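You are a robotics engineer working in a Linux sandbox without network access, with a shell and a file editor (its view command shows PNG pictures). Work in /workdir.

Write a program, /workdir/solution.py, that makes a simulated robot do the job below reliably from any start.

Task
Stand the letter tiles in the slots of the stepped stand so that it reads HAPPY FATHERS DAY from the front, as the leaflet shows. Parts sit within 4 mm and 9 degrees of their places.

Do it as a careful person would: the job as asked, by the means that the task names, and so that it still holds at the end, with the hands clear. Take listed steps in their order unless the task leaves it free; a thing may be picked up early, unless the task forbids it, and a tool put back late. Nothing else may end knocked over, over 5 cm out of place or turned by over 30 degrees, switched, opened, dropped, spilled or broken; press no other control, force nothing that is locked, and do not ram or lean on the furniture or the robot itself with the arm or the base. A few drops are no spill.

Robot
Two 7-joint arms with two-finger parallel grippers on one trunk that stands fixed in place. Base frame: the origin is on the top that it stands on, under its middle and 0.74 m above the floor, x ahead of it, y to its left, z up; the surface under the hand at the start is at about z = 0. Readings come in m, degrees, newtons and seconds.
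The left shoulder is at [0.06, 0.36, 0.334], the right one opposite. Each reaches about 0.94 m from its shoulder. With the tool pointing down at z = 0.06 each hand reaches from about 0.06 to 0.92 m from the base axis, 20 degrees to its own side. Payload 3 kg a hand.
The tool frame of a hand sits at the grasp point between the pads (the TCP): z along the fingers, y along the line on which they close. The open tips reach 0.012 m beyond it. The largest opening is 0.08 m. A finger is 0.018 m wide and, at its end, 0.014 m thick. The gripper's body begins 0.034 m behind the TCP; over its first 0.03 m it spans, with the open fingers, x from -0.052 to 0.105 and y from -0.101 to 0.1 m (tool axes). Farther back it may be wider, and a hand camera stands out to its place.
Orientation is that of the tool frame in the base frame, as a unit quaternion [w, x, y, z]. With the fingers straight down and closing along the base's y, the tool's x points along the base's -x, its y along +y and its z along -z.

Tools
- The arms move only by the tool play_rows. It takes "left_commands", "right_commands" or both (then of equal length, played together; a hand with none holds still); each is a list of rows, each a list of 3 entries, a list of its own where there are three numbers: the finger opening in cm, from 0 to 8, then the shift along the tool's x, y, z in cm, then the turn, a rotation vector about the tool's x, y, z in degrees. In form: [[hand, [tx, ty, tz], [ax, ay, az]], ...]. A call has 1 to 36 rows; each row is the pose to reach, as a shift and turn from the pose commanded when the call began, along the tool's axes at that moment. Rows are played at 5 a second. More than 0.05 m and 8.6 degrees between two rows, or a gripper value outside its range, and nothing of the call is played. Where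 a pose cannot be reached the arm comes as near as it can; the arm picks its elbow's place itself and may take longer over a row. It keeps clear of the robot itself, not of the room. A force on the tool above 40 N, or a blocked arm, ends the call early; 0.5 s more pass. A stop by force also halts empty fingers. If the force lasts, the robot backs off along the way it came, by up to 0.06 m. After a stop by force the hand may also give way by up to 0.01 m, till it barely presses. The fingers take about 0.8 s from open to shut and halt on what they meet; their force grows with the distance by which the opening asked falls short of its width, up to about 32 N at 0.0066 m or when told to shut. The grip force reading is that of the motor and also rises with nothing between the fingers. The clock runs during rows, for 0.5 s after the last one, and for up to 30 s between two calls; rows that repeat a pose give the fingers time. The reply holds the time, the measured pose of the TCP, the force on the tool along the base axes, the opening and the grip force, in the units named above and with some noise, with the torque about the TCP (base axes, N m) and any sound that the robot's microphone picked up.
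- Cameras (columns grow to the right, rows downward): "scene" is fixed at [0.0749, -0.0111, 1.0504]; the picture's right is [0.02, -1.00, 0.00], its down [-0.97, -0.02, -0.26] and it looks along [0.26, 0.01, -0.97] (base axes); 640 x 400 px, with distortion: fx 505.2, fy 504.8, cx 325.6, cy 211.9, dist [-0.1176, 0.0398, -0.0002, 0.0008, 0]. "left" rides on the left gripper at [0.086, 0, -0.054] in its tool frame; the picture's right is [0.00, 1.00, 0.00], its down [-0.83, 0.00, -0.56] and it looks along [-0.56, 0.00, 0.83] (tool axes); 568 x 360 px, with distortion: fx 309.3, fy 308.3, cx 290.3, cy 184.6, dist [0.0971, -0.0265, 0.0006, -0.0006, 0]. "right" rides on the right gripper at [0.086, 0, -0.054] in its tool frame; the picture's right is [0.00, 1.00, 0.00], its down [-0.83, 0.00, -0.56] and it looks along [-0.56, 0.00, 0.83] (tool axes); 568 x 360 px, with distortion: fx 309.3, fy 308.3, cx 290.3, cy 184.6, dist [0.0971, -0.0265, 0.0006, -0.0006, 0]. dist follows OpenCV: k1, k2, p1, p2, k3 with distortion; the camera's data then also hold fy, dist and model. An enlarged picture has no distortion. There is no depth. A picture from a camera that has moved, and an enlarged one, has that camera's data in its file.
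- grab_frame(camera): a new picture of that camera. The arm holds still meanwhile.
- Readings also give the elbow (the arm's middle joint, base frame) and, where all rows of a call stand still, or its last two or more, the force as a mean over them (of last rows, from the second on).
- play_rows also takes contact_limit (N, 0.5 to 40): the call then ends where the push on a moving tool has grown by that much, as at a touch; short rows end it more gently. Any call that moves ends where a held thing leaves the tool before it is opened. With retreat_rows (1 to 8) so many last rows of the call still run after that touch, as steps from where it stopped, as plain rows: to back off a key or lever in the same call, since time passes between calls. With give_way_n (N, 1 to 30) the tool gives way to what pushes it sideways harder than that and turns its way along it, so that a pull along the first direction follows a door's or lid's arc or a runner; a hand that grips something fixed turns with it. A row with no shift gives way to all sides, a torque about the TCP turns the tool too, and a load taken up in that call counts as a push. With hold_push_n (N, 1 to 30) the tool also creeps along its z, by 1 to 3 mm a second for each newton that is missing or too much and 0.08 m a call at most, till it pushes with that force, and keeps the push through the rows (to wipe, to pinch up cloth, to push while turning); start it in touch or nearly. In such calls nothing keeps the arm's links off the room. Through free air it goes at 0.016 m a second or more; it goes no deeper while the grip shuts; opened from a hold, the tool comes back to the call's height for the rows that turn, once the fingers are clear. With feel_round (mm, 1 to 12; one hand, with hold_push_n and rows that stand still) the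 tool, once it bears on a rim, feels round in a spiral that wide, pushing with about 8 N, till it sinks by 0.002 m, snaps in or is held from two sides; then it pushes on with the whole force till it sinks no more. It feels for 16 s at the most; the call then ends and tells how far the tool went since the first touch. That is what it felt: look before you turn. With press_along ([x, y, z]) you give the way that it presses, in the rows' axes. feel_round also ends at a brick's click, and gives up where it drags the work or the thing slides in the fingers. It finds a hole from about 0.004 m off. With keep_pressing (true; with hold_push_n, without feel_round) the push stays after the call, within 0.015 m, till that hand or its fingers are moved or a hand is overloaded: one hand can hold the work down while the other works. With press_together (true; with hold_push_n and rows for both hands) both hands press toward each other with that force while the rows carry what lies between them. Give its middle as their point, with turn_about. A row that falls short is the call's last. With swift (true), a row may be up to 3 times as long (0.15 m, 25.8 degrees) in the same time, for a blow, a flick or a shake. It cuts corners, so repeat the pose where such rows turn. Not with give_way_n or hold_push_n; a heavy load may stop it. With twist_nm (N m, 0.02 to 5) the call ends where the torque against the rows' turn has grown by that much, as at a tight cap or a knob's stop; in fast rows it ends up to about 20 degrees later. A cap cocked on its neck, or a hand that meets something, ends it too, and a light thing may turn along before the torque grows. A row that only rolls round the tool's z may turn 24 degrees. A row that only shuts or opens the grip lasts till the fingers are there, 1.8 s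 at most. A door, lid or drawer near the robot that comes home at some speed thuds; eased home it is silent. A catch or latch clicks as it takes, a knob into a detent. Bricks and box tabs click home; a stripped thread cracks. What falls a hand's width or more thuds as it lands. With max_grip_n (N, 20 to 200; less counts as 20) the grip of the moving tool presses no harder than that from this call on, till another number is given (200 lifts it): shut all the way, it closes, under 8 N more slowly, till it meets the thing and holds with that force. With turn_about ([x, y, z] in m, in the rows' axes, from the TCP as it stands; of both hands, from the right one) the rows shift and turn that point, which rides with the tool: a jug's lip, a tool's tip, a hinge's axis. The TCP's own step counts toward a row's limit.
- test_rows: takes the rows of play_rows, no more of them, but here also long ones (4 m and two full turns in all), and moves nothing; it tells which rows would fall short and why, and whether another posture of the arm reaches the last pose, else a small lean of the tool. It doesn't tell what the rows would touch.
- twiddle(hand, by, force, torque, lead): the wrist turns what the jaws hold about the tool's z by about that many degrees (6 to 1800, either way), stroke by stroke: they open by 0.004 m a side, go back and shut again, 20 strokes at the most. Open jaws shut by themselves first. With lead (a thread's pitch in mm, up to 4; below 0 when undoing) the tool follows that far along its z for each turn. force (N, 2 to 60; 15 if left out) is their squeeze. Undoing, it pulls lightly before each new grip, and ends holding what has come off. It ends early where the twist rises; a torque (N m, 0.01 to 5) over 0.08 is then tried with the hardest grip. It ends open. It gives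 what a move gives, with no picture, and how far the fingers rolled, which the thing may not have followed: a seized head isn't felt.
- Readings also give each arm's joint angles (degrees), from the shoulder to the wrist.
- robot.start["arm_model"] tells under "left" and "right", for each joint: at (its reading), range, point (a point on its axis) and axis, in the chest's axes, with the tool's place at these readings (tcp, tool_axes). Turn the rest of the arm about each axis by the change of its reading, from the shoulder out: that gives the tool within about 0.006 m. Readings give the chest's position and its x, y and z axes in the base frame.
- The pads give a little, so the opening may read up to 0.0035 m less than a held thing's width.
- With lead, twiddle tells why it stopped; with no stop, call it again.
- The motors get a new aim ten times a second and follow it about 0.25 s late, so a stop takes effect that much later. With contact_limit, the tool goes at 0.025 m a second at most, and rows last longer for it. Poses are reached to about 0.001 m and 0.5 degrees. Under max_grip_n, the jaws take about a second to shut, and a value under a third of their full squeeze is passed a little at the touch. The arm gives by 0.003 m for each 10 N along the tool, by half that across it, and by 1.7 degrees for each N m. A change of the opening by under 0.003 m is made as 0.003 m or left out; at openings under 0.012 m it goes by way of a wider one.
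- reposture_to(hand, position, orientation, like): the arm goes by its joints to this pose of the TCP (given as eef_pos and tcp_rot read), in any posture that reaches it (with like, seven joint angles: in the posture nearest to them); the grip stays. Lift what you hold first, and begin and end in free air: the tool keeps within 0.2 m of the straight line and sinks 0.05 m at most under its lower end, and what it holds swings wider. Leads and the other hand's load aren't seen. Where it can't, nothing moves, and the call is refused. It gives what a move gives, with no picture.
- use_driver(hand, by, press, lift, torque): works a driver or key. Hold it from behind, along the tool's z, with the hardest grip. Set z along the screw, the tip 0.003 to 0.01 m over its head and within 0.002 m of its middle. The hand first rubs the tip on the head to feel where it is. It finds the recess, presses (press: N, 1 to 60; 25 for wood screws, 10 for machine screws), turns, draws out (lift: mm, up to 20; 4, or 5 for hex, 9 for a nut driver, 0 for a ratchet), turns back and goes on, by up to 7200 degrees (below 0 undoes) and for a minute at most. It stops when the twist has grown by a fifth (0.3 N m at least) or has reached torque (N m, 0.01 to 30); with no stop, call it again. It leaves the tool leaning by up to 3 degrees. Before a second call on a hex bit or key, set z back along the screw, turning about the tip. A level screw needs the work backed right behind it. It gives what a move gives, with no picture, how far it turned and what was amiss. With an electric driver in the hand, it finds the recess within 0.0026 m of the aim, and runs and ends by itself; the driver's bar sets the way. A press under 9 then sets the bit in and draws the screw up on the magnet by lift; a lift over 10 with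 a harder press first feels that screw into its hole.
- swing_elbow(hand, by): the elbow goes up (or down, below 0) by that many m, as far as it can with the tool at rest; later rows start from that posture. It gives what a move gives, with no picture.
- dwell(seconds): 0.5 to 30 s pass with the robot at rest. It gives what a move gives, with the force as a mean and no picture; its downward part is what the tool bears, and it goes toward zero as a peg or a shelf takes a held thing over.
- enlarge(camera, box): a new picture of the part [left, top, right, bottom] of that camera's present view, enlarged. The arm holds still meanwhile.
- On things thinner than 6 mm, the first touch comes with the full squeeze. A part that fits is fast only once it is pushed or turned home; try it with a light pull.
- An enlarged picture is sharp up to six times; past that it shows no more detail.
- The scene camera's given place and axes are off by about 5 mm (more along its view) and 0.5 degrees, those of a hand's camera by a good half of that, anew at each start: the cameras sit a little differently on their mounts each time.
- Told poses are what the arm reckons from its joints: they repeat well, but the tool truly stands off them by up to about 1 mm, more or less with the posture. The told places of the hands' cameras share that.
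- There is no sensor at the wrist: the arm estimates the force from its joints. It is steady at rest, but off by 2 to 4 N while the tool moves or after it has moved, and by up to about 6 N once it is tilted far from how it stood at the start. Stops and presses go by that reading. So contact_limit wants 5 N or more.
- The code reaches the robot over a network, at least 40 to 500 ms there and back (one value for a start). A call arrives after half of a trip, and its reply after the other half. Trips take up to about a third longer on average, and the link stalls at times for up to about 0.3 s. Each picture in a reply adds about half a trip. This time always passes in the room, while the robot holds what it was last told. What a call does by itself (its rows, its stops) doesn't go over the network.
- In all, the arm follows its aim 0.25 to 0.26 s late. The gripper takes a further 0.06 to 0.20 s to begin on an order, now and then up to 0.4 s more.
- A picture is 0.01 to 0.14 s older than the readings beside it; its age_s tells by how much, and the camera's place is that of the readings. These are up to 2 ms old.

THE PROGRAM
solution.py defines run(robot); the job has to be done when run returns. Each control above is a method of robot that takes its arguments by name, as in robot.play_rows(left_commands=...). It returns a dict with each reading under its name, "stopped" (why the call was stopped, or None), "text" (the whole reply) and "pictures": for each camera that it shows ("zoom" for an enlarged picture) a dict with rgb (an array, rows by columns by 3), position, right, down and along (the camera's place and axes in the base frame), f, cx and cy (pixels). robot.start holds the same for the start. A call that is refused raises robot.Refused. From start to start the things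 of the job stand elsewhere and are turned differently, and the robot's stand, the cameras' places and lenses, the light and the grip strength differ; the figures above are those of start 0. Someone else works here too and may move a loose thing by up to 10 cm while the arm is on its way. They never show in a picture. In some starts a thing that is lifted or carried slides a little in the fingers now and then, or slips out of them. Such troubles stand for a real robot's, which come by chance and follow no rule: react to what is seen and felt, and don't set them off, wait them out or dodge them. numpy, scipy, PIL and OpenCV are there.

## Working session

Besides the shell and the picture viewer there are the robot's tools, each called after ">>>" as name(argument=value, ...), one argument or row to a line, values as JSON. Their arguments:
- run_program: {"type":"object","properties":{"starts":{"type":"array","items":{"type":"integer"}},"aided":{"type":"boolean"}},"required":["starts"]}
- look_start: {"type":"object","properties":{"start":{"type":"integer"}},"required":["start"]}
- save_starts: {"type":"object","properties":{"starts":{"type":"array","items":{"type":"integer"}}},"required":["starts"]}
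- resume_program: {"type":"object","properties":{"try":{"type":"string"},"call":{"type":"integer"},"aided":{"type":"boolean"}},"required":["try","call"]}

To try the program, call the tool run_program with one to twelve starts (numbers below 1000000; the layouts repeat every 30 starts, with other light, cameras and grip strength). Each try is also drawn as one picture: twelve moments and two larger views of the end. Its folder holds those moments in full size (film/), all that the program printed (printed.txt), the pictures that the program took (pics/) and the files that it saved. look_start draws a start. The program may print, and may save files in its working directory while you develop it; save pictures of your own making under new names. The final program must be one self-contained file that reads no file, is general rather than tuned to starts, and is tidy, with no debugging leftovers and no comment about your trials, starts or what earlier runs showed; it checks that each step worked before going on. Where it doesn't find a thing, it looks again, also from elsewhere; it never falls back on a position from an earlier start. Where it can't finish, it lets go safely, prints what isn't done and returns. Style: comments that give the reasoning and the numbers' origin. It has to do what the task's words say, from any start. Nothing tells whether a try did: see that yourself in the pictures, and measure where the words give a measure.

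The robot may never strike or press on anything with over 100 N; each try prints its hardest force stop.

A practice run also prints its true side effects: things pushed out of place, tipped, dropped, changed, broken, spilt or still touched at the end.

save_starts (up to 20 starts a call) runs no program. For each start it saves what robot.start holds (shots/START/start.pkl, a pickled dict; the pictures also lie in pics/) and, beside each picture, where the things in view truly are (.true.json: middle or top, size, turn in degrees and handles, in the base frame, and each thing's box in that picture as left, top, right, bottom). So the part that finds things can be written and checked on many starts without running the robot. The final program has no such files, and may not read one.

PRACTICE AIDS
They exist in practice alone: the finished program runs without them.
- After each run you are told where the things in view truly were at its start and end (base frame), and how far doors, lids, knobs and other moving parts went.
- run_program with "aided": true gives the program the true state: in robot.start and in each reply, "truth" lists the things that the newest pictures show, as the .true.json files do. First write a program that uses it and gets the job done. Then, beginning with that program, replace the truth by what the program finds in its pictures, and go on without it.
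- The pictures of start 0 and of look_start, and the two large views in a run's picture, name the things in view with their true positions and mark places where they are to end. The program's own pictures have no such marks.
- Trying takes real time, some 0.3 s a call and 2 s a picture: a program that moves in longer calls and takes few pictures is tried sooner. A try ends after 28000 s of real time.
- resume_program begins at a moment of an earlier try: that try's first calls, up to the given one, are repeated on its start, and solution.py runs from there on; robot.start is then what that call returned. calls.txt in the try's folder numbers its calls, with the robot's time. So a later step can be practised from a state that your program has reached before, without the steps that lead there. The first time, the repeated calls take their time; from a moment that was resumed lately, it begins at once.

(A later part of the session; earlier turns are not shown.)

```bash
cd /workdir && cat src/55_scene.py src/60_arm.py src/70_plan.py
```

```text
# ------------------------------------------------------------------------------- what is known


class Tile:
    def __init__(self, letter, frame):
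        self.letter = letter
        self.frame = frame          # where it was last seen or held
        self.resting = True         # whether it is known to rest there now
        self.read = False           # whether its letter has told which way round it is
        self.handled = False        # whether it has left its rack
        self.searches = 0           # how often it has been looked for in vain
        self.slot = None            # set once it is seen to be home

    def orient(self, views, solids):
        """Of the four ways round that look alike in outline, take the one that the letter
        shows. If the supposed front is blank, the letter must be on the other face."""
        marks = np.array([[read_face(view, self.frame @ flip, self.letter, solids)
                           for view in views] for flip in FLIPS], float)
        marks = np.where(np.isnan(marks), -np.inf, marks).max(1)
        if marks.max() > 0.5:
            self.frame, self.read = self.frame @ FLIPS[marks.argmax()], True
        elif not self.read and -np.inf < marks[0] and marks[[0, 2]].max() < 0.25:
            self.frame = self.frame @ FLIPS[1]

    def put(self, frame):
        """Note a pose from its outline, taking it to have turned as little as may be."""
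        self.frame = min(frame @ FLIPS, key=lambda other: difference(other, self.frame)[1])


class Room:
    """The things on the table."""

    def __init__(self):
        self.stand, self.racks, self.leaflet = None, Boxes(), Boxes()
        self.tiles, self.spots = [], np.zeros((0, 3))
        # Until the table has been seen, all of it is taken to be as high as the leaflet.
        self.unseen = Boxes.spanning((0.3, 0.9, -0.9, 0.9, 0, 0.27))

    def filled(self):
        return [tile.slot for tile in self.tiles if tile.slot]

    def move_stand(self, stand):
        self.stand = stand
        for tile in self.tiles:
            if tile.slot:
                tile.frame = stand @ seat(tile.slot)

    def slot_at(self, tile):
        """The slot for its letter in which a tile sits, if any. It may lean by 8 degrees there."""
        for slot in SLOTS:
            far, angle = difference(tile.frame, self.stand @ seat(slot))
            if letter_of(slot) == tile.letter and far < 0.003 and angle < 9:
                return slot
        return None

    def woodwork(self):
        return self.racks + (Boxes() if self.stand is None else STAND_BOXES.moved(self.stand))

    def tile_boxes(self, letter=None):
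        frames = [tile.frame for tile in self.tiles if tile.resting and letter in (None, tile.letter)]
        return Boxes(frames, [TILE] * len(frames))

    def solids(self):
        return self.woodwork() + self.leaflet + self.tile_boxes()

    def obstacles(self):
        return self.solids() + self.unseen + TABLE + ROBOT

    @contextlib.contextmanager
    def without(self, tile):
        """For a while, a tile is not in its own way."""
        resting, tile.resting = tile.resting, False
        try:
            yield
        finally:
            tile.resting = resting

    def laid_down(self, frames):
        """Level poses, each brought to rest on what is under its middle. Of those that stand
        on end over woodwork, every other one is taken to be in a slot."""
        frames, wood = frames.copy(), self.woodwork()
        floor, depth = np.zeros(len(frames)), np.zeros(len(frames))
        for frame, half in zip(wood.frames, wood.halves):
            over = Boxes(frame, half).distance(frames[:, :3, 3] * [1, 1, 0]) < 0.001
            floor[over] = 2 * half[2]
            depth[over] = min(SLOT_DEPTH, 2 * half[2] - RACK_FLOOR)
        sunk = (abs(frames[:, 2, 2]) > 0.9) & (np.arange(len(frames)) % 2 == 0)
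        frames[:, 2, 3] = floor - sunk * depth + abs(frames[:, 2, :3]) @ TILE
        return frames

# ------------------------------------------------------------------------------------- the arms

SIDES = ("left", "right")
SHOULDER = np.array([0.06, 0.36, 0.334])        # the left one
UPPER_ARM, FOREARM = 0.3266, 0.3928             # these four lengths follow from the arm model
WRIST_OFFSET, WRIST_BEHIND = 0.088, 0.207
CAMERA_AT, CAMERA_SLANT = np.array([0.086, 0.0, -0.054]), 34.0
TRAVEL = 0.125                                  # 14 mm over the tiles of the top step
HIGH = 0.40                                     # clear over the leaflets
READY = np.array([0.33, 0.08, HIGH])            # where the left hand starts its moves
# Its place out of the other's way. An arm that points ahead turns its shoulder's slim side to the rack.
PARK = np.array([0.30, 0.36, 0.75])
PALM = Boxes.spanning(
    (-0.025, 0.025, -0.101, 0.101, -0.055, -0.033), (-0.032, 0.032, -0.103, 0.103, -0.105, -0.055),
    (-0.052, -0.028, -0.018, 0.018, -0.081, -0.044), (0.025, 0.085, -0.015, 0.015, -0.092, -0.062),
    (-0.05, 0.05, -0.05, 0.05, -0.16, -0.1), (-0.065, 0.065, -0.065, 0.065, -0.27, -0.16),
) + Boxes(pose(turn("y", -CAMERA_SLANT), (0.093, 0, -0.065)), (0.013, 0.014, 0.013))
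# The robot keeps its hands 105 mm from the axes of its arms' feet, 90 mm from the slimmer columns
# over them (both octagons here, with a margin), and away from its mast.
ROBOT = Boxes(*zip(*[
    (pose(turn("z", angle), SHOULDER * (1, side, 0) + UP * top / 2), (wide, 0.414 * wide, top / 2))
    for angle in (0, 45, 90, 135) for side in (-1, 1) for wide, top in ((0.11, 0.2), (0.095, 0.42))
])) + Boxes.spanning((-0.1, 0.06, -0.06, 0.06, 0, 1.0))


class Mishap(Exception):
    """A step didn't work. The message tells what was seen or felt."""


def fingers(narrow, wide):
    """The space that the fingers take while they move between two openings."""
    parts = ((0.009, 0.014, -0.006, 0.012), (0.0095, 0.02, -0.015, -0.006),
             (0.011, 0.027, -0.034, -0.015))        # half width, thickness, from z, to z
    return Boxes.spanning(*[(-x, x, side * narrow / 2, side * (wide / 2 + thick), z0, z1)
                            for x, thick, z0, z1 in parts for side in (-1, 1)])


def shoulder(side):
    return SHOULDER * [1, 1 if side == "left" else -1, 1]


def posture(side, tools):
    """Joints 4 to 7 (degrees) for tool poses, with the elbow up, as the arm likes to hold it.
    Each angle of joint 7 gives the wrist a place and so the forearm a direction; the right
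    one is that at which the forearm is square to the axis of joint 6."""
    angles = np.arange(-225, 135, 4.0)
    x, y, z, at = np.moveaxis(tools[:, None, :3].astype(np.float32), 3, 0)
    cos, sin = (f(np.radians(angles))[:, None].astype(np.float32) for f in (np.cos, np.sin))
    offset = -cos * x - np.sign(shoulder(side)[1]) * sin * y
    wrist = at - WRIST_BEHIND * z - WRIST_OFFSET * offset - shoulder(side)
    far, flat = np.linalg.norm(wrist, axis=2), np.linalg.norm(wrist[..., :2], axis=2)
    out = wrist * [1, 1, 0] / flat[..., None]

    def corner(a, b, opposite):
        return np.arccos(np.clip((a * a + b * b - opposite * opposite) / (2 * a * b), -1, 1))

    # The elbow's crank sets the forearm's axis 12.1 degrees off the line from elbow to wrist,
    # and makes joint 4 read 26.7 degrees when the arm is stretched.
    slope = np.arctan2(wrist[..., 2], flat) - corner(FOREARM, far, UPPER_ARM) - np.radians(12.1)
    forearm = out * np.cos(slope)[..., None] + UP * np.sin(slope)[..., None]
    axis = np.cross(offset, z)
    skew = (forearm * axis).sum(2)
    joints = np.degrees([np.radians(206.7) - corner(UPPER_ARM, FOREARM, far),
                         np.arccos(np.clip((axis * np.cross(UP, out)).sum(2), -1, 1)),
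                         np.arctan2((forearm * offset).sum(2), (forearm * z).sum(2)),
                         np.radians(angles) + 0 * far])
    best = np.where(skew * np.roll(skew, -1, 1) <= 0, joints[1], np.inf).argmin(1)
    return joints[:, np.arange(len(tools)), best]


def strain(side, tools):
    """0 for poses that the arm reaches with ease, more near its limits, inf beyond them. Past
    about 160 degrees at joint 4 the arm comes close to itself and swings its elbow aside."""
    parts = [posture(side, tools[i:i + 2000]) for i in range(0, len(tools), 2000)]
    q4, q5, q6, q7 = np.concatenate(parts, 1) if parts else np.zeros((4, 0))
    within = (45 < q4) & (q4 < 166) & (q5 < 100) & (-22 < q6) & (q6 < 165) & (-198 < q7) & (q7 < 108)
    return np.where(within, ramp(q4, 152, 166) + 0.3 * ramp(q4, 70, 45) + 0.5 * ramp(q5, 50, 100)
                    + 0.3 * ramp(q6, 5, -22) + 0.3 * ramp(abs(q7 + 45), 135, 153), np.inf)


def line(start, goal, step=0.045, degrees=7.5):
    """Poses along the straight way, the start left out."""
    far, angle = difference(start, goal)
    count = int(max(far / step, angle / degrees)) + 1
    share = np.arange(1, count + 1)[:, None] / count
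    return start @ nudge(share * step_of(inverse(start) @ goal))


def sweep(side, start, goal, step=0.045, degrees=7.5):
    """Like line, but the hand spins the way round that keeps joint 7 within its range. The
    orientation is split into a yaw and a lean, and each goes evenly from end to end."""
    ends = []
    for tool, q7 in zip((start, goal), posture(side, np.array([start, goal]))[3]):
        axis = np.cross(-UP, tool[:3, 2])
        lean = axis / np.sinc(np.arccos(np.clip(-tool[2, 2], -1, 1)) / np.pi)
        ahead = -Rotation.from_rotvec(-lean).apply(tool[:3, 0])
        out = tool[:3, 3] - shoulder(side)
        near = np.arctan2(out[1], out[0]) + np.sign(shoulder(side)[1]) * np.radians(q7)
        yaw = near + (np.arctan2(ahead[1], ahead[0]) - near + np.pi) % (2 * np.pi) - np.pi
        ends.append(np.r_[tool[:3, 3], lean, yaw])
    change = ends[1] - ends[0]
    count = int(max(np.linalg.norm(change[:3]) / step,
                    np.degrees(np.linalg.norm(change[3:6]) + abs(change[6])) / degrees)) + 1
    way = ends[0] + np.arange(1, count + 1)[:, None] / count * change
    return nudge(way[:, :6]) @ pose(pointing_down(np.degrees(way[:, 6])))


class Arm:
    def __init__(self, robot, side):
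        self.robot, self.side, self.camera = robot, side, Camera()
        self.note(robot.start)
        self.aim, self.opening = self.tool, 0.08    # what was last commanded
        self.grip = None                            # the width of the tile that is held
        self.load = Boxes()                         # that tile, in the tool's axes
        self.parked = False

    def note(self, reply):
        w, x, y, z = reply[f"{self.side}_tcp_rot"]
        self.tool = pose(Rotation.from_quat([x, y, z, w]).as_matrix(), reply[f"{self.side}_eef_pos"])
        self.width = reply[f"{self.side}_grip_width"]
        self.joints = reply[f"{self.side}_joint angles"]

    def photo(self):
        picture = self.robot.grab_frame(camera=self.side)["pictures"][self.side]
        # A millimetre wider than they are, as the camera's place is only that well known.
        shape = fingers(self.width - 0.001, self.width + 0.002).moved(self.tool)
        return View(picture, self.camera, shape)

    def rows(self, path):
        rows, turned = [], np.zeros(3)
        for step in (step_of(inverse(self.aim) @ tool) for tool in path):
            # Past half a turn, the rotation vector goes on growing instead of jumping round.
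            longer = step[3:] * (1 - 2 * np.pi / max(np.linalg.norm(step[3:]), 1e-9))
            turned = min(step[3:], longer, key=lambda vector: np.linalg.norm(vector - turned))
            rows.append([100 * self.opening, (100 * step[:3]).tolist(), np.degrees(turned).tolist()])
        return {f"{self.side}_commands": rows}

    def reaches(self, path):
        return "fall short" not in self.robot.test_rows(**self.rows(path[:36]))["text"]

    def holds(self):
        """The pads give by up to 3.5 mm."""
        return self.grip is not None and -0.0045 < self.width - self.grip < 0.0015

    def arrive(self, reply, goal):
        """Take in the reply to a move; whether the hand got to its goal."""
        self.note(reply)
        far, angle = difference(self.tool, goal)
        arrived = not reply["stopped"] and far < 0.003 and angle < 2
        # Rows count from the commanded pose, which isn't told. Each arrival scatters by
        # 0.3 mm about it, so half of a miss is put down to a wrong idea of that pose.
        self.aim = goal @ nudge(step_of(inverse(goal) @ self.tool) / 2) if arrived else self.tool
        if self.grip and ("left the tool" in (reply["stopped"] or "") or not self.holds()):
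            self.grip = None
            raise Mishap("the tile left the fingers")
        return arrived

    def play(self, path, **options):
        """Follow the poses; False if that ended early. A call turns by 150 degrees at most."""
        parts = [path[first:first + 20] for first in range(0, len(path), 20)]
        return all(self.arrive(self.robot.play_rows(**self.rows(part), **options), part[-1])
                   for part in parts)

    def feel(self, *goals, limit=7):
        """Go straight to the poses, ready to stop at a touch. The force reading is off by up to
        4 N in motion, so the limit can't be much lower. At 11 mm a second even the bare palm
        meets wood softly."""
        path = [line(a, b, 0.0022, 2) for a, b in zip((self.aim,) + goals, goals)]
        return self.play(np.concatenate(path), contact_limit=limit)

    def set_fingers(self, opening):
        self.opening = opening
        self.play(np.array([self.aim] * 2))

    def shape(self):
        return PALM + fingers(self.width, max(self.width, self.opening)) + self.load

    def lifted(self, tool, shape, extra=0.0):
        """The pose straight above, at which the lowest point is at the height for travel."""
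        return raised(tool, max(0, TRAVEL + extra - shape.moved(tool).corners()[:, 2].min()))

    def way(self, start, goal, obstacles, shape):
        """Ways up, across and down that keep clear of the obstacles, as their four corners.
        Nothing on the table overhangs, so the space above a clear pose is clear."""
        for extra in (0, 0.03, 0.08, 0.16, HIGH - TRAVEL):
            up, over = (self.lifted(tool, shape, extra) for tool in (start, goal))
            if shape.gap(sweep(self.side, up, over, 0.02), obstacles).min() > 0.008:
                yield start, up, over, goal

    def path(self, corners, *pace):
        start, up, over, goal = corners
        legs = (line(start, up, *pace), sweep(self.side, up, over, *pace), line(over, goal, *pace))
        ends = zip(corners, corners[1:])
        return np.concatenate([leg for leg, (a, b) in zip(legs, ends) if not np.allclose(a, b)]
                              or [goal[None]])

    def route(self, start, goal, obstacles, shape, before=()):
        """The first way that the robot agrees to go (after the poses `before`), or None."""
        for corners in self.way(start, goal, obstacles, shape):
            if self.reaches(list(before) + list(self.path(corners, 0.15, 45))):
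                return corners
        return None

    def go(self, goal, obstacles):
        """Travel to a pose in free air; False, with nothing moved, if there is no way."""
        corners = self.route(self.aim, goal, obstacles, self.shape())
        if corners is None:
            return False
        if not self.play(self.path(corners)):
            raise Mishap("the arm stopped on its way")
        return True

    def get_ready(self, obstacles):
        """Go to READY. Straight moves let the elbow drift, till the arm is caught between its
        joints' ends, so it is set upright there. Only there, high up and far from the wall, is it
        safe to go by the joints: the hand may swing 0.2 m off its line."""
        place = READY * np.sign(shoulder(self.side))
        ready, self.parked = pose(pointing_down(0), place), False
        for _ in range(5):
            way = place - self.aim[:3, 3]
            nearer = [pose(at=way * (share, share, 1)) @ self.aim for share in (1, 0.6, 0.3)]
            if any(self.go(goal, obstacles) for goal in [ready] + nearer):
                break
            self.feel(pose(at=0.03 * way / max(np.linalg.norm(way), 0.03)) @ self.aim)
        else:
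            raise Mishap(f"the {self.side} arm has no way out")
        q4, _, q6, q7 = posture(self.side, ready[None])[:, 0]
        upright = np.array([-yaw_of(READY - SHOULDER), -28, 0, q4, 0, q6, q7])
        if abs(upright - self.joints).max() > 15:
            x, y, z, w = Rotation.from_matrix(ready[:3, :3]).as_quat()
            self.arrive(self.robot.reposture_to(hand=self.side, position=place.tolist(),
                                                orientation=[w, x, y, z], like=upright.tolist()), ready)

    def park(self, obstacles):
        self.get_ready(obstacles)
        self.parked = self.go(pose(pointing_down(0), PARK * np.sign(shoulder(self.side))), obstacles)

# ------------------------------------------------------------------------ choosing grips and moves

PLAY = 0.010            # the fingers open this much wider than the tile, to take it and to let go
# How far above its seat a tile may be let go. Between two neighbours there is no room for the
# fingers, so the tile is held by its top 7.5 mm, set 2.5 mm into the slot and left to sink home.
LET_GO = np.array([0.001, 0.003, 0.005, 0.0065, 0.0075, 0.0085, 0.009])


def all_grips():
    """Tool poses in the tile's axes, with the widths gripped and costs: little contact costs
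    more, and so does a grip in which the camera can't see the tile's letter."""
    pad = grid(np.linspace(-0.0085, 0.0085, 18), [0], np.linspace(-0.0055, 0.0115, 18))
    tips = np.array([[-0.009, 0, 0.012], [0.009, 0, 0.012]])
    grips = []
    for closing, entry, across in itertools.permutations(range(3)):
        # A tile that lies flat leaves the fingertips 1.2 mm over the table.
        depths = (0.0068,) if entry == 1 else (0.0075, 0.014)
        shifts = (0,) if across == 1 else np.array([-1, 0, 1]) * (TILE[across] - 0.008)
        for side, hand, lean, depth, shift in itertools.product(
                (-1, 1), (-1, 1), (0, -10, 10, -20, 20, -30, 30, -45, 45, -60, 60), depths, shifts):
            y, z = np.eye(3)[closing] * hand, -np.eye(3)[entry] * side
            rot = np.c_[np.cross(y, z), y, z] @ turn("y", lean)
            at = z * (depth - TILE[entry] - (tips @ rot.T @ z).max())
            points = pad @ rot.T + at
            sunk = points[abs(points[:, entry]) < TILE[entry]]
            slide = np.eye(3)[across] * (shift - sunk[:, across].mean())
            area = (abs(sunk + slide) < TILE)[:, [entry, across]].all(1).sum()      # square mm
            blind = -(rot @ CAMERA_AT + at)[1] < 0.03
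            grips.append((pose(rot, at + slide), 2 * TILE[closing],
                          25 / area + 0.2 * blind + 0.4 * (closing == 1)))
    return [np.array(column) for column in zip(*grips)]


GRIPS, GRIP_WIDTHS, GRIP_COSTS = all_grips()


def hand_costs(tools, widths, obstacles, least=0.0005):
    """For each tool pose, and the left and the right arm, what speaks against opening and
    closing the fingers there; inf where the hand has no room or the arm can't reach."""
    lean = np.degrees(np.arccos(np.clip(-tools[:, 2, 2], -1, 1)))
    gap = np.full(len(tools), -1.0)
    for width in np.unique(widths):
        some = np.nonzero((widths == width) & (lean < 62))[0]
        shape = PALM + fingers(width, width + PLAY)
        some = some[shape.gap(tools[some], TABLE, least) >= least]
        gap[some] = shape.gap(tools[some], obstacles, 0.006)
    costs, fits = np.full((len(tools), 2), np.inf), gap >= least
    costs[fits] = np.stack([strain(side, tools[fits]) for side in SIDES], 1)
    return costs + (0.5 * (lean / 45) ** 2 + 0.3 * ramp(gap, 0.006, 0.001)
                    + 2 * ramp(gap, 0.0008, -0.001))[:, None]


def slot_costs(home, grips, widths, obstacles, least=0.0005):
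    """For each grip and arm, the cost of putting a tile at its home pose, and where to let go."""
    tools = (raised(home, LET_GO)[:, None] @ grips).reshape(-1, 4, 4)
    costs = hand_costs(tools, np.tile(widths, len(LET_GO)), obstacles, least)
    costs = costs.reshape(len(LET_GO), -1, 2) + 0.6 * (LET_GO / LET_GO[-1])[:, None, None] ** 2
    return costs.min(0), LET_GO[costs.argmin(0)]


class Planner:
    """Ranks the moves that bring a tile to a slot. A move takes the tile with one grip and puts
    it into the slot or on the table; each costs 1 and what speaks against its two ends."""

    def __init__(self, room, slot):
        self.obstacles, self.spots = room.obstacles(), room.spots
        self.seat = room.stand @ seat(slot)
        self.into_slot = slot_costs(self.seat, GRIPS, GRIP_WIDTHS, self.obstacles)[0]

    def table_costs(self, places, grips, widths):
        tools = (places[:, None] @ grips).reshape(-1, 4, 4)
        costs = hand_costs(tools, np.tile(widths, len(places)), self.obstacles)
        return costs.reshape(len(places), len(grips), 2)

    def table(self):
        """Ways to rest a tile on the roomiest spots of the table, and the cost from each of them
        to the slot. That is worked back from the slot, for up to four more moves."""
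        free = Boxes(*[a[self.obstacles.frames[:, 2, 3] > 0]
                       for a in (self.obstacles.frames, self.obstacles.halves)]).distance(self.spots)
        merit = np.where(free > 0.03, np.minimum(free, 0.1) + 0.3 * np.minimum(self.spots[:, 0], 0.3), 0)
        places = [np.zeros((0, 4, 4))]
        while len(places) <= 8 and merit.max(initial=0) > 0:
            spot = self.spots[merit.argmax()]
            merit[np.linalg.norm(self.spots - spot, axis=1) < 0.07] = 0
            places.append((level_poses(spot[:1], spot[1:2], np.arange(0, 360, 30))[:, None]
                           @ RESTING).reshape(-1, 4, 4))
        places = np.concatenate(places)
        places[:, 2, 3] = abs(places[:, 2, :3]) @ TILE
        there = self.table_costs(places, GRIPS, GRIP_WIDTHS)
        holding, onward = self.into_slot, np.full(len(places), np.inf)
        for _ in range(4):
            # The higher a tile stands, the sooner it topples.
            onward = 1 + 10 * places[:, 2, 3] + (there + holding + GRIP_COSTS[:, None]).min((1, 2))
            by_table = (there + onward[:, None, None]).min(0, initial=np.inf)
            holding = np.minimum(self.into_slot, by_table)
        return places, there, onward

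    def taking(self, frame):
        """The cost of taking a tile at that pose with each grip and arm. The open fingers come
        down straight, so they have to miss the tile on that way."""
        costs = hand_costs(frame @ GRIPS, GRIP_WIDTHS, self.obstacles) + GRIP_COSTS[:, None]
        for width, height in itertools.product(np.unique(GRIP_WIDTHS), (0.01, 0.02, 0.035)):
            some = np.nonzero((GRIP_WIDTHS == width) & np.isfinite(costs).any(1))[0]
            shape = PALM + fingers(width + PLAY, width + PLAY)
            costs[some[shape.gap(raised(frame @ GRIPS[some], height), Boxes(frame, TILE)) < 0.001]] = np.inf
        return 1 + costs

    def moves(self, frame, by_table):
        """(cost, arm, grip's number, pose to put the tile in, whether that is the slot)."""
        taking = self.taking(frame)
        found = [(cost, side, grip, self.seat, True)
                 for (grip, side), cost in np.ndenumerate(taking + self.into_slot) if cost < np.inf]
        if by_table:
            places, there, onward = self.table
            costs = taking + there + onward[:, None, None]
            for place, grip, side in zip(*np.unravel_index(np.argsort(costs, None)[:300], costs.shape)):
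                if costs[place, grip, side] < np.inf:
                    found.append((costs[place, grip, side], side, grip, places[place], False))
        return sorted(found, key=lambda move: move[0])

    def table_places(self, side, grip, width):
        """The best places on the table for a tile that is held already."""
        places, _, onward = self.table
        costs = self.table_costs(places, grip[None], np.array([width]))[:, 0, side]
        order = np.argsort(costs + np.minimum(onward, 20))
        return places[order[np.isfinite(costs[order])]]
```

```bash
cd /workdir && cat src/80_job.py; cat dev/debug.py; cat dev/build.sh; cat dev/x_ins.py
```

```text
# -------------------------------------------------------------------------------------- the job

# Every other slot of a row comes first, while the fingers have room on both sides of it.
ORDER = sorted(SLOTS, key=lambda slot: (slot[0], slot[1] % 2, slot[1]))
MIDDLE = np.array([0.38, 0.0, 0.0])             # of the part of the table that both arms reach
# One view tells little about a tile's distance, so what is known beforehand has to fix that.
# A tile in or on a slot is where the slot is, and only its height and its lean are in doubt.
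IN_SLOT = doubts((0.0005, 0.0005, 0.003), (2, 2, 1.5))


def rest_doubt(frame):
    """A tile that rests squarely keeps its height; one that leans on something may not."""
    return level_doubt(0.003, 5) if abs(frame[2, :3]).max() > 0.9999 else free_doubt(0.001, 3)


def grip_doubt(tool, across, degrees):
    """Between the pads a tile may slide down, and it may be off across that or turned."""
    level = np.cross(tool[:3, 1], UP) / np.linalg.norm(tool[:2, 1])
    return doubts((across, 0.0005, 0.003), (0.3, degrees, 0.3),
                  np.c_[level, tool[:3, 1], np.cross(level, tool[:3, 1])])


class Job:
    def __init__(self, robot):
        self.robot, self.room = robot, Room()
        self.arms = [Arm(robot, side) for side in SIDES]
        self.arm = self.arms[1]

    # ---- looking

    def use(self, arm):
        """One arm works at a time, from a good posture, while the other is parked."""
        for other in self.arms:
            if other is not arm and not other.parked:
                other.park(self.room.obstacles())
        self.arm = arm
        if arm.parked or abs(arm.joints[2]) > 25:       # joint 3 reads 0 with the elbow up
            arm.get_ready(self.room.obstacles())

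    def look(self, target, distance, yaw=0.0, slant=25.0, either=True):
        """A view of the target, along about that yaw and that many degrees off straight down.
        The other arm takes it if this one can't."""
        options = grid(np.arange(-180, 180, 15), np.arange(5, 60, 8), (1, 1.2, 1.5))
        yaws, slants = yaw + options[:, 0], options[:, 1]
        rots = pointing_down(yaws, CAMERA_SLANT - slants)
        eyes = target - rots @ turn("y", -CAMERA_SLANT)[:, 2] * distance * options[:, 2:]
        tools, obstacles = pose(rots, eyes - rots @ CAMERA_AT), self.room.obstacles()
        costs = abs(options[:, 0]) / 45 + abs(slants - slant) / 20 + 3 * (options[:, 2] - 1)
        costs += 2 * np.isfinite(self.room.woodwork().first_hit(target + 0.002 * UP, eyes))
        for arm in sorted(self.arms, key=lambda arm: arm is not self.arm)[:1 + either]:
            total = costs + strain(arm.side, tools)
            total[arm.shape().gap(tools, obstacles) < 0.02] = np.inf
            for _ in range(8):
                best = total.argmin()
                if total[best] == np.inf:
                    break
                self.use(arm)
                if arm.go(tools[best], obstacles):
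                    return arm.photo()
                total[np.linalg.norm(eyes - eyes[best], axis=1) < 0.05] = np.inf
        raise Mishap("no arm can look at that place")

    def others(self):
        """What may hide a part of the stand, or be taken for one."""
        loose = [tile.frame for tile in self.room.tiles if tile.resting and not tile.slot]
        return (self.room.leaflet + self.room.racks + Boxes(loose, [TILE] * len(loose))
                + self.arm.load.moved(self.arm.tool))

    def locate_stand(self):
        """Find the stand anew from high above, wherever it is; gives that view."""
        filled = self.room.filled()
        for shift in ((0, 0, 0), (0.08, 0.06, 0), (0.08, -0.06, 0), (-0.06, 0, 0)):
            view = self.look(MIDDLE + shift, 0.56, slant=13, either=False)
            stand, share, _ = fit_stand(view, find_stand(view, filled, self.others()),
                                        level_doubt(0.004, 2), self.others(), filled)
            if share > 0.55:
                self.room.move_stand(stand)
                return view
        raise Mishap("the stand isn't to be seen")

    def track_stand(self, view):
        """Take the stand as this close view shows it, errors of the arm's posture and all, so
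        that they cancel against those of a tile in the same view. False if it has gone."""
        room, doubt = self.room, doubts((0.001, 0.001, 0.0005), (0.1, 0.1, 0.35))
        guess = levelled(room.stand)
        for _ in range(2):
            stand, share, _ = fit_stand(view, guess, doubt, self.others(), room.filled())
            if share > 0.65:
                room.move_stand(stand)
                return True
            guess = find_stand(view, room.filled(), self.others(), room.stand)
        return False

    def calibrate(self, top):
        """The camera sits some millimetres off its told place. Its true place is the one that
        makes the stand come out the same from all sides. False if the views don't agree."""
        stand, views, traces = self.room.stand, [top], []
        inward = -np.sign(shoulder(self.arm.side)[1])
        # Views that all aimed at one point would leave the camera's roll open.
        for along, yaw, slant in ((0.1, -45, 20), (-0.1, -45, 20), (-0.08, 45, 35), (0.08, 135, 15)):
            target = apply(stand, np.array([[along, 0, STEP_TOP[1]]]))[0]
            views.append(self.look(target, 0.29, inward * yaw, slant, False))
        for view in views:
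            traces += fit_stand(view, find_stand(view, (), self.others(), stand),
                                free_doubt(0.005, 0.5), self.others(), ())[2]
        stand, change, share = adjust(views, traces, stand, level_doubt(0.01, 2),
                                      free_doubt(0.004, 0.4))
        if share > 0.8:
            top.camera.mount = top.camera.mount @ change
            self.room.move_stand(stand)
        return share > 0.8

    def map_table(self, top):
        room = self.room
        for shift in (0, 0.15, -0.15):
            racks = find_racks(top, room.stand)
            ahead = self.look(MIDDLE + (0.18, shift, 0.08), 0.45, slant=29, either=False)
            leaflet = find_leaflet([top, ahead], room.woodwork() + racks)
            if leaflet is not None and len(racks.frames) == 2:
                break
            top = self.locate_stand()
        else:
            raise Mishap("the racks and the leaflet aren't to be seen")
        room.racks, room.leaflet = racks, leaflet
        # Other things stand beside the racks and behind the leaflet: the hands keep high there.
        room.unseen = Boxes.spanning((-0.1, 0.9, racks.corners()[:, 1].max() + 0.12, 0.9, 0, 0.28),
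                                     (leaflet.corners()[:, 0].max(), 0.9, -0.9, 0.9, 0, 0.6))
        # Beyond the racks the table may end.
        room.spots = bare_spots(top, room.solids(), np.sort(racks.frames[:, 1, 3]) + (-0.04, 0.04))

    def survey(self):
        """Calibrate both cameras, and find everything. Each looks at the rack across from it."""
        room, views = self.room, []
        for arm in self.arms[::-1]:
            self.use(arm)
            for _ in range(3):
                top = self.locate_stand()
                if not len(room.racks.frames):
                    self.map_table(top)
                if self.calibrate(top):
                    break
            else:
                raise Mishap("the views of the stand don't agree")
            inward = -np.sign(shoulder(arm.side)[1])
            rack = max(room.racks.frames[:, :3, 3], key=lambda place: inward * place[1])
            views += [self.look(rack + 0.02 * UP, 0.3, inward * yaw, slant, False)
                      for yaw, slant in ((45, 30), (110, 20))]
        cells = grid(np.arange(-0.1, 0.1, 0.004), np.arange(-0.085, 0.085, 0.004), (0.025, 0.038))
        cells = apply(room.racks.frames, cells).reshape(-1, 3)
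        letters = "".join(WORDS)
        for letter in sorted(set(letters), reverse=True):
            found = search_tiles(views, letter, letters.count(letter), room, cells, in_rack=True)
            for number in range(letters.count(letter)):
                # Until its letter is read, a tile is taken to stand upright and face the robot.
                tile = Tile(letter, pose(turn("z", -90), MIDDLE))
                tile.resting = number < len(found)
                if tile.resting:
                    tile.put(found[number][0])
                    tile.orient(views, room.solids())
                room.tiles.append(tile)

    def find(self, tile):
        """Look for a tile that isn't where it was: round there first, then all over the table."""
        room, last = self.room, tile.frame[:3, 3] * [1, 1, 0]
        tile.searches += 1
        places = grid((0.22, 0.42), (-0.3, 0, 0.3), [0])
        for place in [last, *sorted(places, key=lambda place: np.linalg.norm(place - last))]:
            views = [self.look(place, 0.34, yaw, 15) for yaw in (-60, 60)]
            cells = place + grid(*[np.arange(-0.2, 0.2, 0.006)] * 2, np.arange(0.005, 0.12, 0.006))
            liking = 0.3 + np.exp(-((cells - last)[:, :2] ** 2).sum(1) / 0.12 ** 2)
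            for frame, _ in search_tiles(views, tile.letter, 2, room, cells, liking, 0.3):
                top = frame[:3, 3] + UP * (abs(frame[2, :3]) @ TILE)
                views = [self.look(top, 0.18, yaw, 28) for yaw in (-100, 0, 100)]
                cells = frame[:3, 3] + grid(*[np.arange(-0.03, 0.03, 0.004)] * 3)
                for frame, _ in search_tiles(views, tile.letter, 1, room, cells):
                    tile.put(frame)
                    tile.read, tile.searches = False, 0
                    tile.orient(views, room.solids())
                    tile.resting = tile.handled = True
                    return
        raise Mishap(f"the {tile.letter} isn't to be seen")

    def see(self, tile, view, doubt, lifts=(0,)):
        """Refine a tile's pose in a view; False if it isn't there. It may be higher or lower.
        A view that shows next to nothing of its place changes nothing."""
        with self.room.without(tile):
            distance = np.linalg.norm(view.eye - tile.frame[:3, 3])
            evidence = Evidence(view, tile.letter, self.room, distance)
            if evidence.cover(tile.frame[None])[1] < 0.00015:
                return True
            seeds = raised(tile.frame, np.repeat(lifts, 6 // len(lifts)))
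            frame, grade = match_tile([evidence], seeds, doubt, self.room, tile.frame)
            if grade > 0.5:
                tile.frame = frame
                tile.orient([view], self.room.solids())
        return grade > 0.5

    def claim(self, tile):
        """Count a tile as home if it sits in a slot for its letter, and the letter has been seen
        to be the right way round. A jammed tile or one on the rim is 5 mm or more too high."""
        slot = self.room.slot_at(tile)
        if slot and not tile.read:
            view = self.look(tile.frame[:3, 3] + 0.01 * UP, 0.18, yaw_of(self.room.stand[:3, 1]), 30)
            self.track_stand(view)
            tile.resting = self.see(tile, view, IN_SLOT)
            slot = tile.resting and self.room.slot_at(tile)
        if slot:
            tile.slot, tile.frame = slot, self.room.stand @ seat(slot)

    def inspect(self):
        """Look over the stand from the front, a half at a time. A tile that isn't home any more
        loses its claim; True if none did."""
        room, before = self.room, len(self.room.filled())
        for half in (-1, 1):
            for _ in range(2):
                target = apply(room.stand, np.array([[half * 0.06, 0, STEP_TOP[2] + 0.04]]))[0]
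                view = self.look(target, 0.22, yaw_of(room.stand[:3, 1]), 35)
                if self.track_stand(view):
                    break
                self.locate_stand()
            for tile in room.tiles:
                if tile.slot and (mouth(tile.slot)[0] > 0) == (half > 0):
                    tile.resting = self.see(tile, view, IN_SLOT)
                    tile.slot = room.slot_at(tile) if tile.resting else None
        return len(room.filled()) == before

    # ---- handling

    def choose(self, slot):
        """A tile for the slot and its next move, as the robot has agreed to make it."""
        options = []
        for tile in self.room.tiles:
            if tile.letter == letter_of(slot) and tile.resting and not tile.slot:
                with self.room.without(tile):
                    planner = Planner(self.room, slot)
                direct = min([move[0] for move in planner.moves(tile.frame, False)], default=np.inf)
                # A tile that is on its way goes on. Of two that can go straight to the slot the
                # more awkward is taken, as later slots are harder to get at.
                options.append(((not tile.handled, direct > 3.3, -min(direct, 3.3)), tile, planner))
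        options.sort(key=lambda option: option[0])
        for by_table in (False, True):
            for _, tile, planner in options:
                refused = []
                for cost, side, grip, place, into_slot in planner.moves(
                        tile.frame, by_table or tile.handled):
                    if len(refused) == 30 or cost > 3.6 and not (by_table or tile.handled):
                        break
                    ends = tile.frame @ GRIPS[grip], raised(place, 0.009) @ GRIPS[grip]
                    if any(side == other and far < 0.004 and angle < 5 for other, tool in refused
                           for far, angle in (difference(tool, end) for end in ends)):
                        continue
                    problem = self.rehearse(self.arms[side], ends, GRIP_WIDTHS[grip], planner)
                    if problem is None:
                        return tile, planner, self.arms[side], grip, place, into_slot
                    refused.append((side, problem))
        return None

    def rehearse(self, arm, ends, width, planner):
        """None if the robot agrees to go to both poses in turn; else the one it won't go to."""
        self.use(arm)
        start, before, shape = arm.aim, [], PALM + fingers(width, width + PLAY)
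        for end in ends:
            corners = arm.route(start, end, planner.obstacles, shape, before)
            if corners is None:
                return end
            start, before = end, arm.path(corners, 0.15, 45)
        return None

    def pick(self, tile, planner, grip):
        arm, width = self.arm, GRIP_WIDTHS[grip]
        arm.opening = 0.06
        if not arm.go(raised(tile.frame @ GRIPS[grip], 0.06), self.room.obstacles()):
            raise Mishap("the hand can't get over the tile")
        before = tile.frame
        if not self.see(tile, arm.photo(), rest_doubt(before)):
            tile.resting = False
            raise Mishap(f"the {tile.letter} isn't where it was")
        tool = tile.frame @ GRIPS[grip]
        costs = hand_costs(tool[None], np.array([width]), planner.obstacles, -0.0005)
        if difference(before, tile.frame)[1] > 90 or np.isinf(costs).all():
            raise Mishap(f"the {tile.letter} needs another grip")
        arm.opening = width + PLAY
        tile.resting, tile.handled = False, True
        if not arm.feel(raised(tool, 0.055), tool):
            raise Mishap(f"the hand met something on its way to the {tile.letter}")
        arm.set_fingers(0)
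        arm.grip = width
        if not arm.holds():
            arm.grip = None
            raise Mishap(f"the fingers closed to {1000 * arm.width:.0f} mm on the {tile.letter}")
        # The fingers push the tile to their middle and square to their pads.
        held = inverse(arm.tool) @ tile.frame
        axis = held[:3, abs(held[1, :3]).argmax()]
        held = stepped(held, np.r_[0, -held[1, 3], 0, np.cross(axis * np.sign(axis[1]), (0, 1, 0))])
        arm.load = Boxes(held, TILE)
        if not arm.feel(raised(arm.aim, 0.012), limit=15):
            raise Mishap(f"the {tile.letter} is caught")

    def measure(self, tile, view, in_the_open=True):
        """Find how the tile sits in the fingers now. Where others may hide its foot, only a slide
        can be told. If nothing near the expected pose fits, it may have been twisted."""
        arm = self.arm
        likely = (0.0012, 1.5) if in_the_open else (0.00015, 0.15)
        for doubt in (grip_doubt(arm.tool, *likely), grip_doubt(arm.tool, 0.004, 12)):
            tile.frame = arm.tool @ arm.load.frames[0]
            if self.see(tile, view, doubt, (0, -0.004, -0.008)):
                arm.load = Boxes(inverse(arm.tool) @ tile.frame, TILE)
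                return True
        return False

    def insert(self, tile, slot):
        """Put the held tile into the slot and let go; False if this grip can't do that."""
        arm, room, side = self.arm, self.room, self.arms.index(self.arm)
        # After a touch on the rim the tile is tried a little to the front and to the back.
        offsets, arrived = [0, 0.0008, -0.0008, 0], False
        for _ in range(12):
            grip, home = inverse(arm.load.frames[0]), room.stand @ seat(slot)
            costs, let_go = slot_costs(home, grip[None], np.array([arm.grip]), room.obstacles(), -0.001)
            if costs[0, side] == np.inf or not offsets:
                return False
            home = home @ pose(at=(0, offsets[0], 0))
            near = raised(home, SLOT_DEPTH + 0.004) @ grip
            if not arrived:
                # First from the height of travel, where it does no harm if the stand has moved.
                if not arm.go(arm.lifted(raised(near, 0.02), arm.shape()), room.obstacles()):
                    return False
            elif difference(arm.tool, near)[0] > 0.006:
                arm.feel(raised(near, max(0.002, arm.aim[2, 3] - near[2, 3])), near)
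            else:
                arm.feel(near, raised(home, let_go[0, side]) @ grip, limit=6)
                height = (arm.tool @ arm.load.frames[0] - home)[2, 3]
                if height < max(let_go[0, side] + 0.0012, SLOT_DEPTH / 2):
                    self.track_stand(self.release(tile, home))
                    return True
                offsets.pop(0)
                arm.play(line(arm.aim, near, 0.005))
            view = arm.photo()
            if not self.measure(tile, view):
                return False
            arrived = self.track_stand(view)
            if not arrived:
                self.locate_stand()
        return False

    def set_down(self, tile, places):
        """Stand or lay the held tile on the first of these places that the arm can get to."""
        arm, obstacles = self.arm, self.room.obstacles()
        for place in places:
            tool = place @ inverse(arm.load.frames[0])
            if (arm.route(arm.aim, tool, obstacles, arm.shape())
                    and arm.go(raised(tool, 0.03), obstacles)):
                break
        else:
            raise Mishap(f"there is no place to set the {tile.letter} down")
        self.measure(tile, arm.photo())
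        tool = place @ inverse(arm.load.frames[0])
        arm.feel(raised(tool, 0.02), raised(tool, -0.0005), limit=6)
        self.release(tile, place)

    def release(self, tile, place):
        """Let go, back off and see that the tile has stayed; gives that view."""
        arm = self.arm
        width, arm.grip, arm.load = arm.grip, None, Boxes()
        tile.frame = place
        arm.set_fingers(width + PLAY)
        arm.play(line(arm.aim, raised(arm.aim, 0.02), 0.01))
        arm.opening = 0.06
        arm.play(line(arm.aim, raised(arm.aim, 0.045)))
        view = arm.photo()
        tile.resting = self.see(tile, view, IN_SLOT, (0, 0.005))
        if not tile.resting:
            raise Mishap(f"the {tile.letter} didn't stay where it was put")
        return view

    def withdraw(self, tile):
        """After a mishap: open the hand and rise. A tile that is still held is first lowered
        till it touches something."""
        arm = self.arm
        with contextlib.suppress(Mishap):
            if arm.grip:
                arm.feel(raised(arm.aim, -arm.shape().moved(arm.aim).corners()[:, 2].min()), limit=6)
        if len(arm.load.frames):
            tile.frame = arm.tool @ arm.load.frames[0]
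        arm.grip, arm.load = None, Boxes()
        arm.set_fingers(min(0.08, max(arm.opening, arm.width + PLAY)))
        arm.play(line(arm.aim, arm.lifted(arm.aim, arm.shape()), 0.02))

    def move(self, slot, tile, planner, arm, grip, place, into_slot):
        """Take the tile into the slot or, as planned or failing that, to the table."""
        origin = tile.frame
        self.pick(tile, planner, grip)
        with contextlib.suppress(Mishap):
            if into_slot and self.insert(tile, slot):
                return
        if not arm.grip:
            raise Mishap(f"the {tile.letter} is neither in the slot nor in the fingers")
        places = Planner(self.room, slot).table_places(
            self.arms.index(arm), inverse(arm.load.frames[0]), arm.grip) if into_slot else [place]
        self.set_down(tile, [*places[:20], origin])

    def advance(self, slot):
        """Take one step toward filling the slot; False if there is none."""
        # A lost tile is an unknown obstacle, so it comes first whatever its letter.
        tile = next((t for t in self.room.tiles if not t.resting and t.searches < 2), None)
        if tile:
            self.find(tile)
        else:
            choice = self.choose(slot)
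            if choice is None:
                return False
            tile = choice[0]
            try:
                self.move(slot, *choice)
            except (Mishap, self.robot.Refused):
                self.withdraw(tile)
                raise
        self.claim(tile)
        return True

    def fill(self):
        """Go through the empty slots. Each drop or regrasp takes two or three more steps."""
        for slot in ORDER:
            for _ in range(12):
                try:
                    if slot in self.room.filled() or not self.advance(slot):
                        break
                except (Mishap, self.robot.Refused) as trouble:
                    print(f"{WORDS[slot[0]]}, letter {slot[1] + 1}: {trouble}")

    def work(self):
        self.survey()
        for _ in range(4):
            self.fill()
            if self.inspect() and len(self.room.filled()) == len(SLOTS):
                return


def run(robot):
    job = Job(robot)
    for step in (job.work, lambda: job.arm.park(job.room.obstacles())):
        try:
            step()
        except (Mishap, robot.Refused) as trouble:
            print("Stopped:", trouble)
    missing = [f"{letter_of(slot)} of {WORDS[slot[0]]}" for slot in SLOTS
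               if slot not in job.room.filled()]
    print("Not in place: " + ", ".join(missing) if missing else "The stand reads " + " ".join(WORDS))


# ======================= development logging only (never in the final file) =======================
import time as _time, traceback as _tb, pickle as _pk
np.set_printoptions(precision=1, suppress=True, linewidth=200)
_LOG = open('log.txt', 'w'); _S = dict(n=0, clock=0, cpu=_time.process_time())
def _log(*a): print('%6.0f' % _S['clock'], *a, file=_LOG, flush=True)
def _d(a, b):
    s = step_of(inverse(a) @ b); return '%s %s' % (s[:3] * 1000, np.degrees(s[3:]))
def _P(T): return '%s z%s y%s' % ((T[:3, 3] * 1000).round(), (T[:3, 2] * 10).round(), (T[:3, 1] * 10).round())
def _wrap(owner, name, after):
    f = getattr(owner, name) if owner else globals()[name]
    def g(*a, **k):
        r = f(*a, **k); after(r, *a, **k); return r
    setattr(owner, name, g) if owner else globals().__setitem__(name, g)
class _Robot:
    def __init__(s, r): s.r = r; s.start = r.start; s.Refused = r.Refused
    def __getattr__(s, name):
        def call(**k):
            try: rep = getattr(s.r, name)(**k)
            except s.Refused as e: _log('  REFUSED', name, e); raise
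            _S['clock'] = rep.get('clock', _S['clock']); _S['rep'] = rep
            if rep.get('stopped') or (rep.get('heard') and name == 'play_rows'): _log('  STOP', str(rep.get('stopped'))[:70], rep.get('heard'))
            if name == 'play_rows' and 'short' in rep['text'] : _log('  SHORT', rep['text'][max(0, rep['text'].find('short') - 80):][:260].replace('\n', ' '))
            if name == 'test_rows' and 'fall short' in rep['text']: _log('  test:', rep['text'][:170].replace('\n', ' '))
            return rep
        return call
def _photo(v, arm):
    _S['n'] += 1; v.n = _S['n']; rep = _S['rep']
    _pk.dump(dict(pic=rep['pictures'][arm.side], tool=arm.tool, width=arm.width, load=arm.load.frames, truth=rep.get('truth'), side=arm.side, mount=arm.camera.mount, cast=arm.camera.cast, room=_state(_S['job'].room)), open('v%03d.pkl' % v.n, 'wb'))
def _state(room): return dict(stand=room.stand, racks=(room.racks.frames, room.racks.halves), leaflet=(room.leaflet.frames, room.leaflet.halves), spots=room.spots, unseen=(room.unseen.frames, room.unseen.halves), tiles=[dict(vars(t)) for t in room.tiles])
_wrap(Arm, 'photo', _photo)
def _play(r, arm, path, **k):
    if not r: _log('  play ended', _d(path[-1], arm.tool), _S['rep'][arm.side + '_contact_force'], _S['rep'][arm.side + '_joint angles'])
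_wrap(Arm, 'play', _play)
_wrap(None, 'fit_stand', lambda r, v, g, *a: _log('  stand v%d %.2f' % (v.n, r[1]), _d(g, r[0])))
def _match(r, ev, seeds, doubt, room, prior=None):
    _S['last'] = r
    if prior is not None: _log('  tile v%d %.2f' % (ev[0].view.n, r[1]), _d(prior, r[0]))
    elif len(room.tiles) == 15: _log('  match', [e.view.n for e in ev], '%.2f' % r[1], _P(r[0]))
    _pk.dump(r[0], open('v%03d_fit.pkl' % ev[0].view.n, 'wb'))
_wrap(None, 'match_tile', _match)
_wrap(None, 'search_tiles', lambda r, v, c, *a, **k: _log('search', c, ['%.2f %s' % (g, (f[:3, 3] * 1000).round()) for f, g in r]))
_wrap(Job, 'calibrate', lambda r, j, top: _log('calibrate', r, _d(np.eye(4), top.camera.mount), _P(j.room.stand), 'yaw %.2f' % yaw_of(j.room.stand[:3, 0])))
def _choose(r, j, slot):
    if r is None: _log('CHOOSE none', slot); return
    t, pl, arm, g, place, into = r[:6]; G = GRIPS[g]
    _log('CHOOSE', slot, t.letter, _P(t.frame), 'read' if t.read else '', arm.side, 'xyz'[abs(G[:3, 1]).argmax()], 'lean %.0f' % np.degrees(np.arccos(-G[2, 2])), 'front' if (G[:3, :3] @ CAMERA_AT)[1] < -.02 else 'blind', 'g%d' % g, 'slot' if into else _P(place))
_wrap(Job, 'choose', _choose)
_wrap(Job, 'inspect', lambda r, j: _log('INSPECT', r))
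_wrap(Job, 'claim', lambda r, j, t: _log('  claim', t.letter, t.slot, t.read))
_wrap(Job, 'find', lambda r, j, t: _log('FOUND', t.letter, _P(t.frame), t.read))
_init = Job.__init__
def _ji(s, robot): _init(s, robot); _S['job'] = s
Job.__init__ = _ji
_mi = Mishap.__init__
def _m(s, text): _mi(s, text); _log('MISHAP', text)
Mishap.__init__ = _m
_run = run
def run(robot):
    try: _run(_Robot(robot))
    except Exception: print(_tb.format_exc()[-900:])
    _pk.dump(_state(_S['job'].room), open('room.pkl', 'wb'))
    print('clock %.0f cpu %.0f pics %d' % (_S['clock'], _time.process_time() - _S['cpu'], _S['n']))
#!/bin/sh
# build.sh [final]
cd /workdir; cat src/*.py > solution.py
[ "$1" = final ] || cat dev/debug.py $1 >> solution.py
python3 -c "import ast;ast.parse(open('solution.py').read())"; wc -l solution.py

def _exp(robot):
    job=Job(robot); job.survey(); room=job.room
    for slot,closing,letter in (((0,0),0,'H'),((0,2),1,'P')):
        global GRIP_COSTS
        keep=GRIP_COSTS; GRIP_COSTS=GRIP_COSTS+1.0*(abs(GRIPS[:,:3,1]).argmax(1)!=closing)
        tile,planner,arm,grip,place,into=job.choose(slot); GRIP_COSTS=keep
        job.pick(tile,planner,grip)
        def near(off=np.zeros(3),h=0.015): return raised(room.stand@seat(slot)@pose(at=off),h)@inverse(arm.load.frames[0])
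        def high():
            arm.go(arm.lifted(near(h=.035),arm.shape()),room.obstacles()); v=arm.photo(); job.measure(tile,v); job.track_stand(v)
        high(); arm.feel(near(h=.03),near()); v=arm.photo(); job.measure(tile,v,False); job.track_stand(v)
        U=np.eye(3)[1-closing]; V=np.eye(3)[closing]
        trials=[('A',U*0),('A',U*.8),('A',U*-1.2),('B',U*1.2),('B',U*-2),('C',U*2),('D',U*-2),('D',U*3),('B',V*1.5),('D',V*-3)]
        for m,off in trials:
            st,ld=room.stand,arm.load.frames[0]; off=off/1000; t0=_S['clock']
            arm.feel(near(off)); down=(arm.aim[:3,:3].T@-UP).tolist(); note=''
            if m in 'AB': arm.feel(near(off,.001),limit=6 if m=='A' else 12)
            else:
                arm.feel(near(off,.001),limit=6)
                k=dict(hold_push_n=6,press_along=down); 
                if m=='D': k['feel_round']=3.5
                rep=robot.play_rows(**arm.rows([arm.aim]*(12 if m=='C' else 2)),**k); arm.note(rep); arm.aim=arm.tool
                note=rep['text'][:rep['text'].find('_eef_pos')-5].replace('\n',' ')[:230]+' '+str(rep['stopped'])[:60]
            rel=step_of(inverse(st@seat(slot))@arm.tool@ld)[:3]*1000; F=_S['rep'][arm.side+'_contact_force']; dt=_S['clock']-t0
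            arm.play(line(arm.aim,raised(arm.aim,.016),.004)); v=arm.photo(); job.measure(tile,v,True); job.track_stand(v)
            _log('TRIAL','xy'[closing],m,off*1000,'ended',rel,'F',F,'t%.0f'%dt,'| stand',_d(st,room.stand),'tile',_d(ld,arm.load.frames[0]),note)
        job.insert(tile,slot); job.claim(tile)
_run=_exp
```

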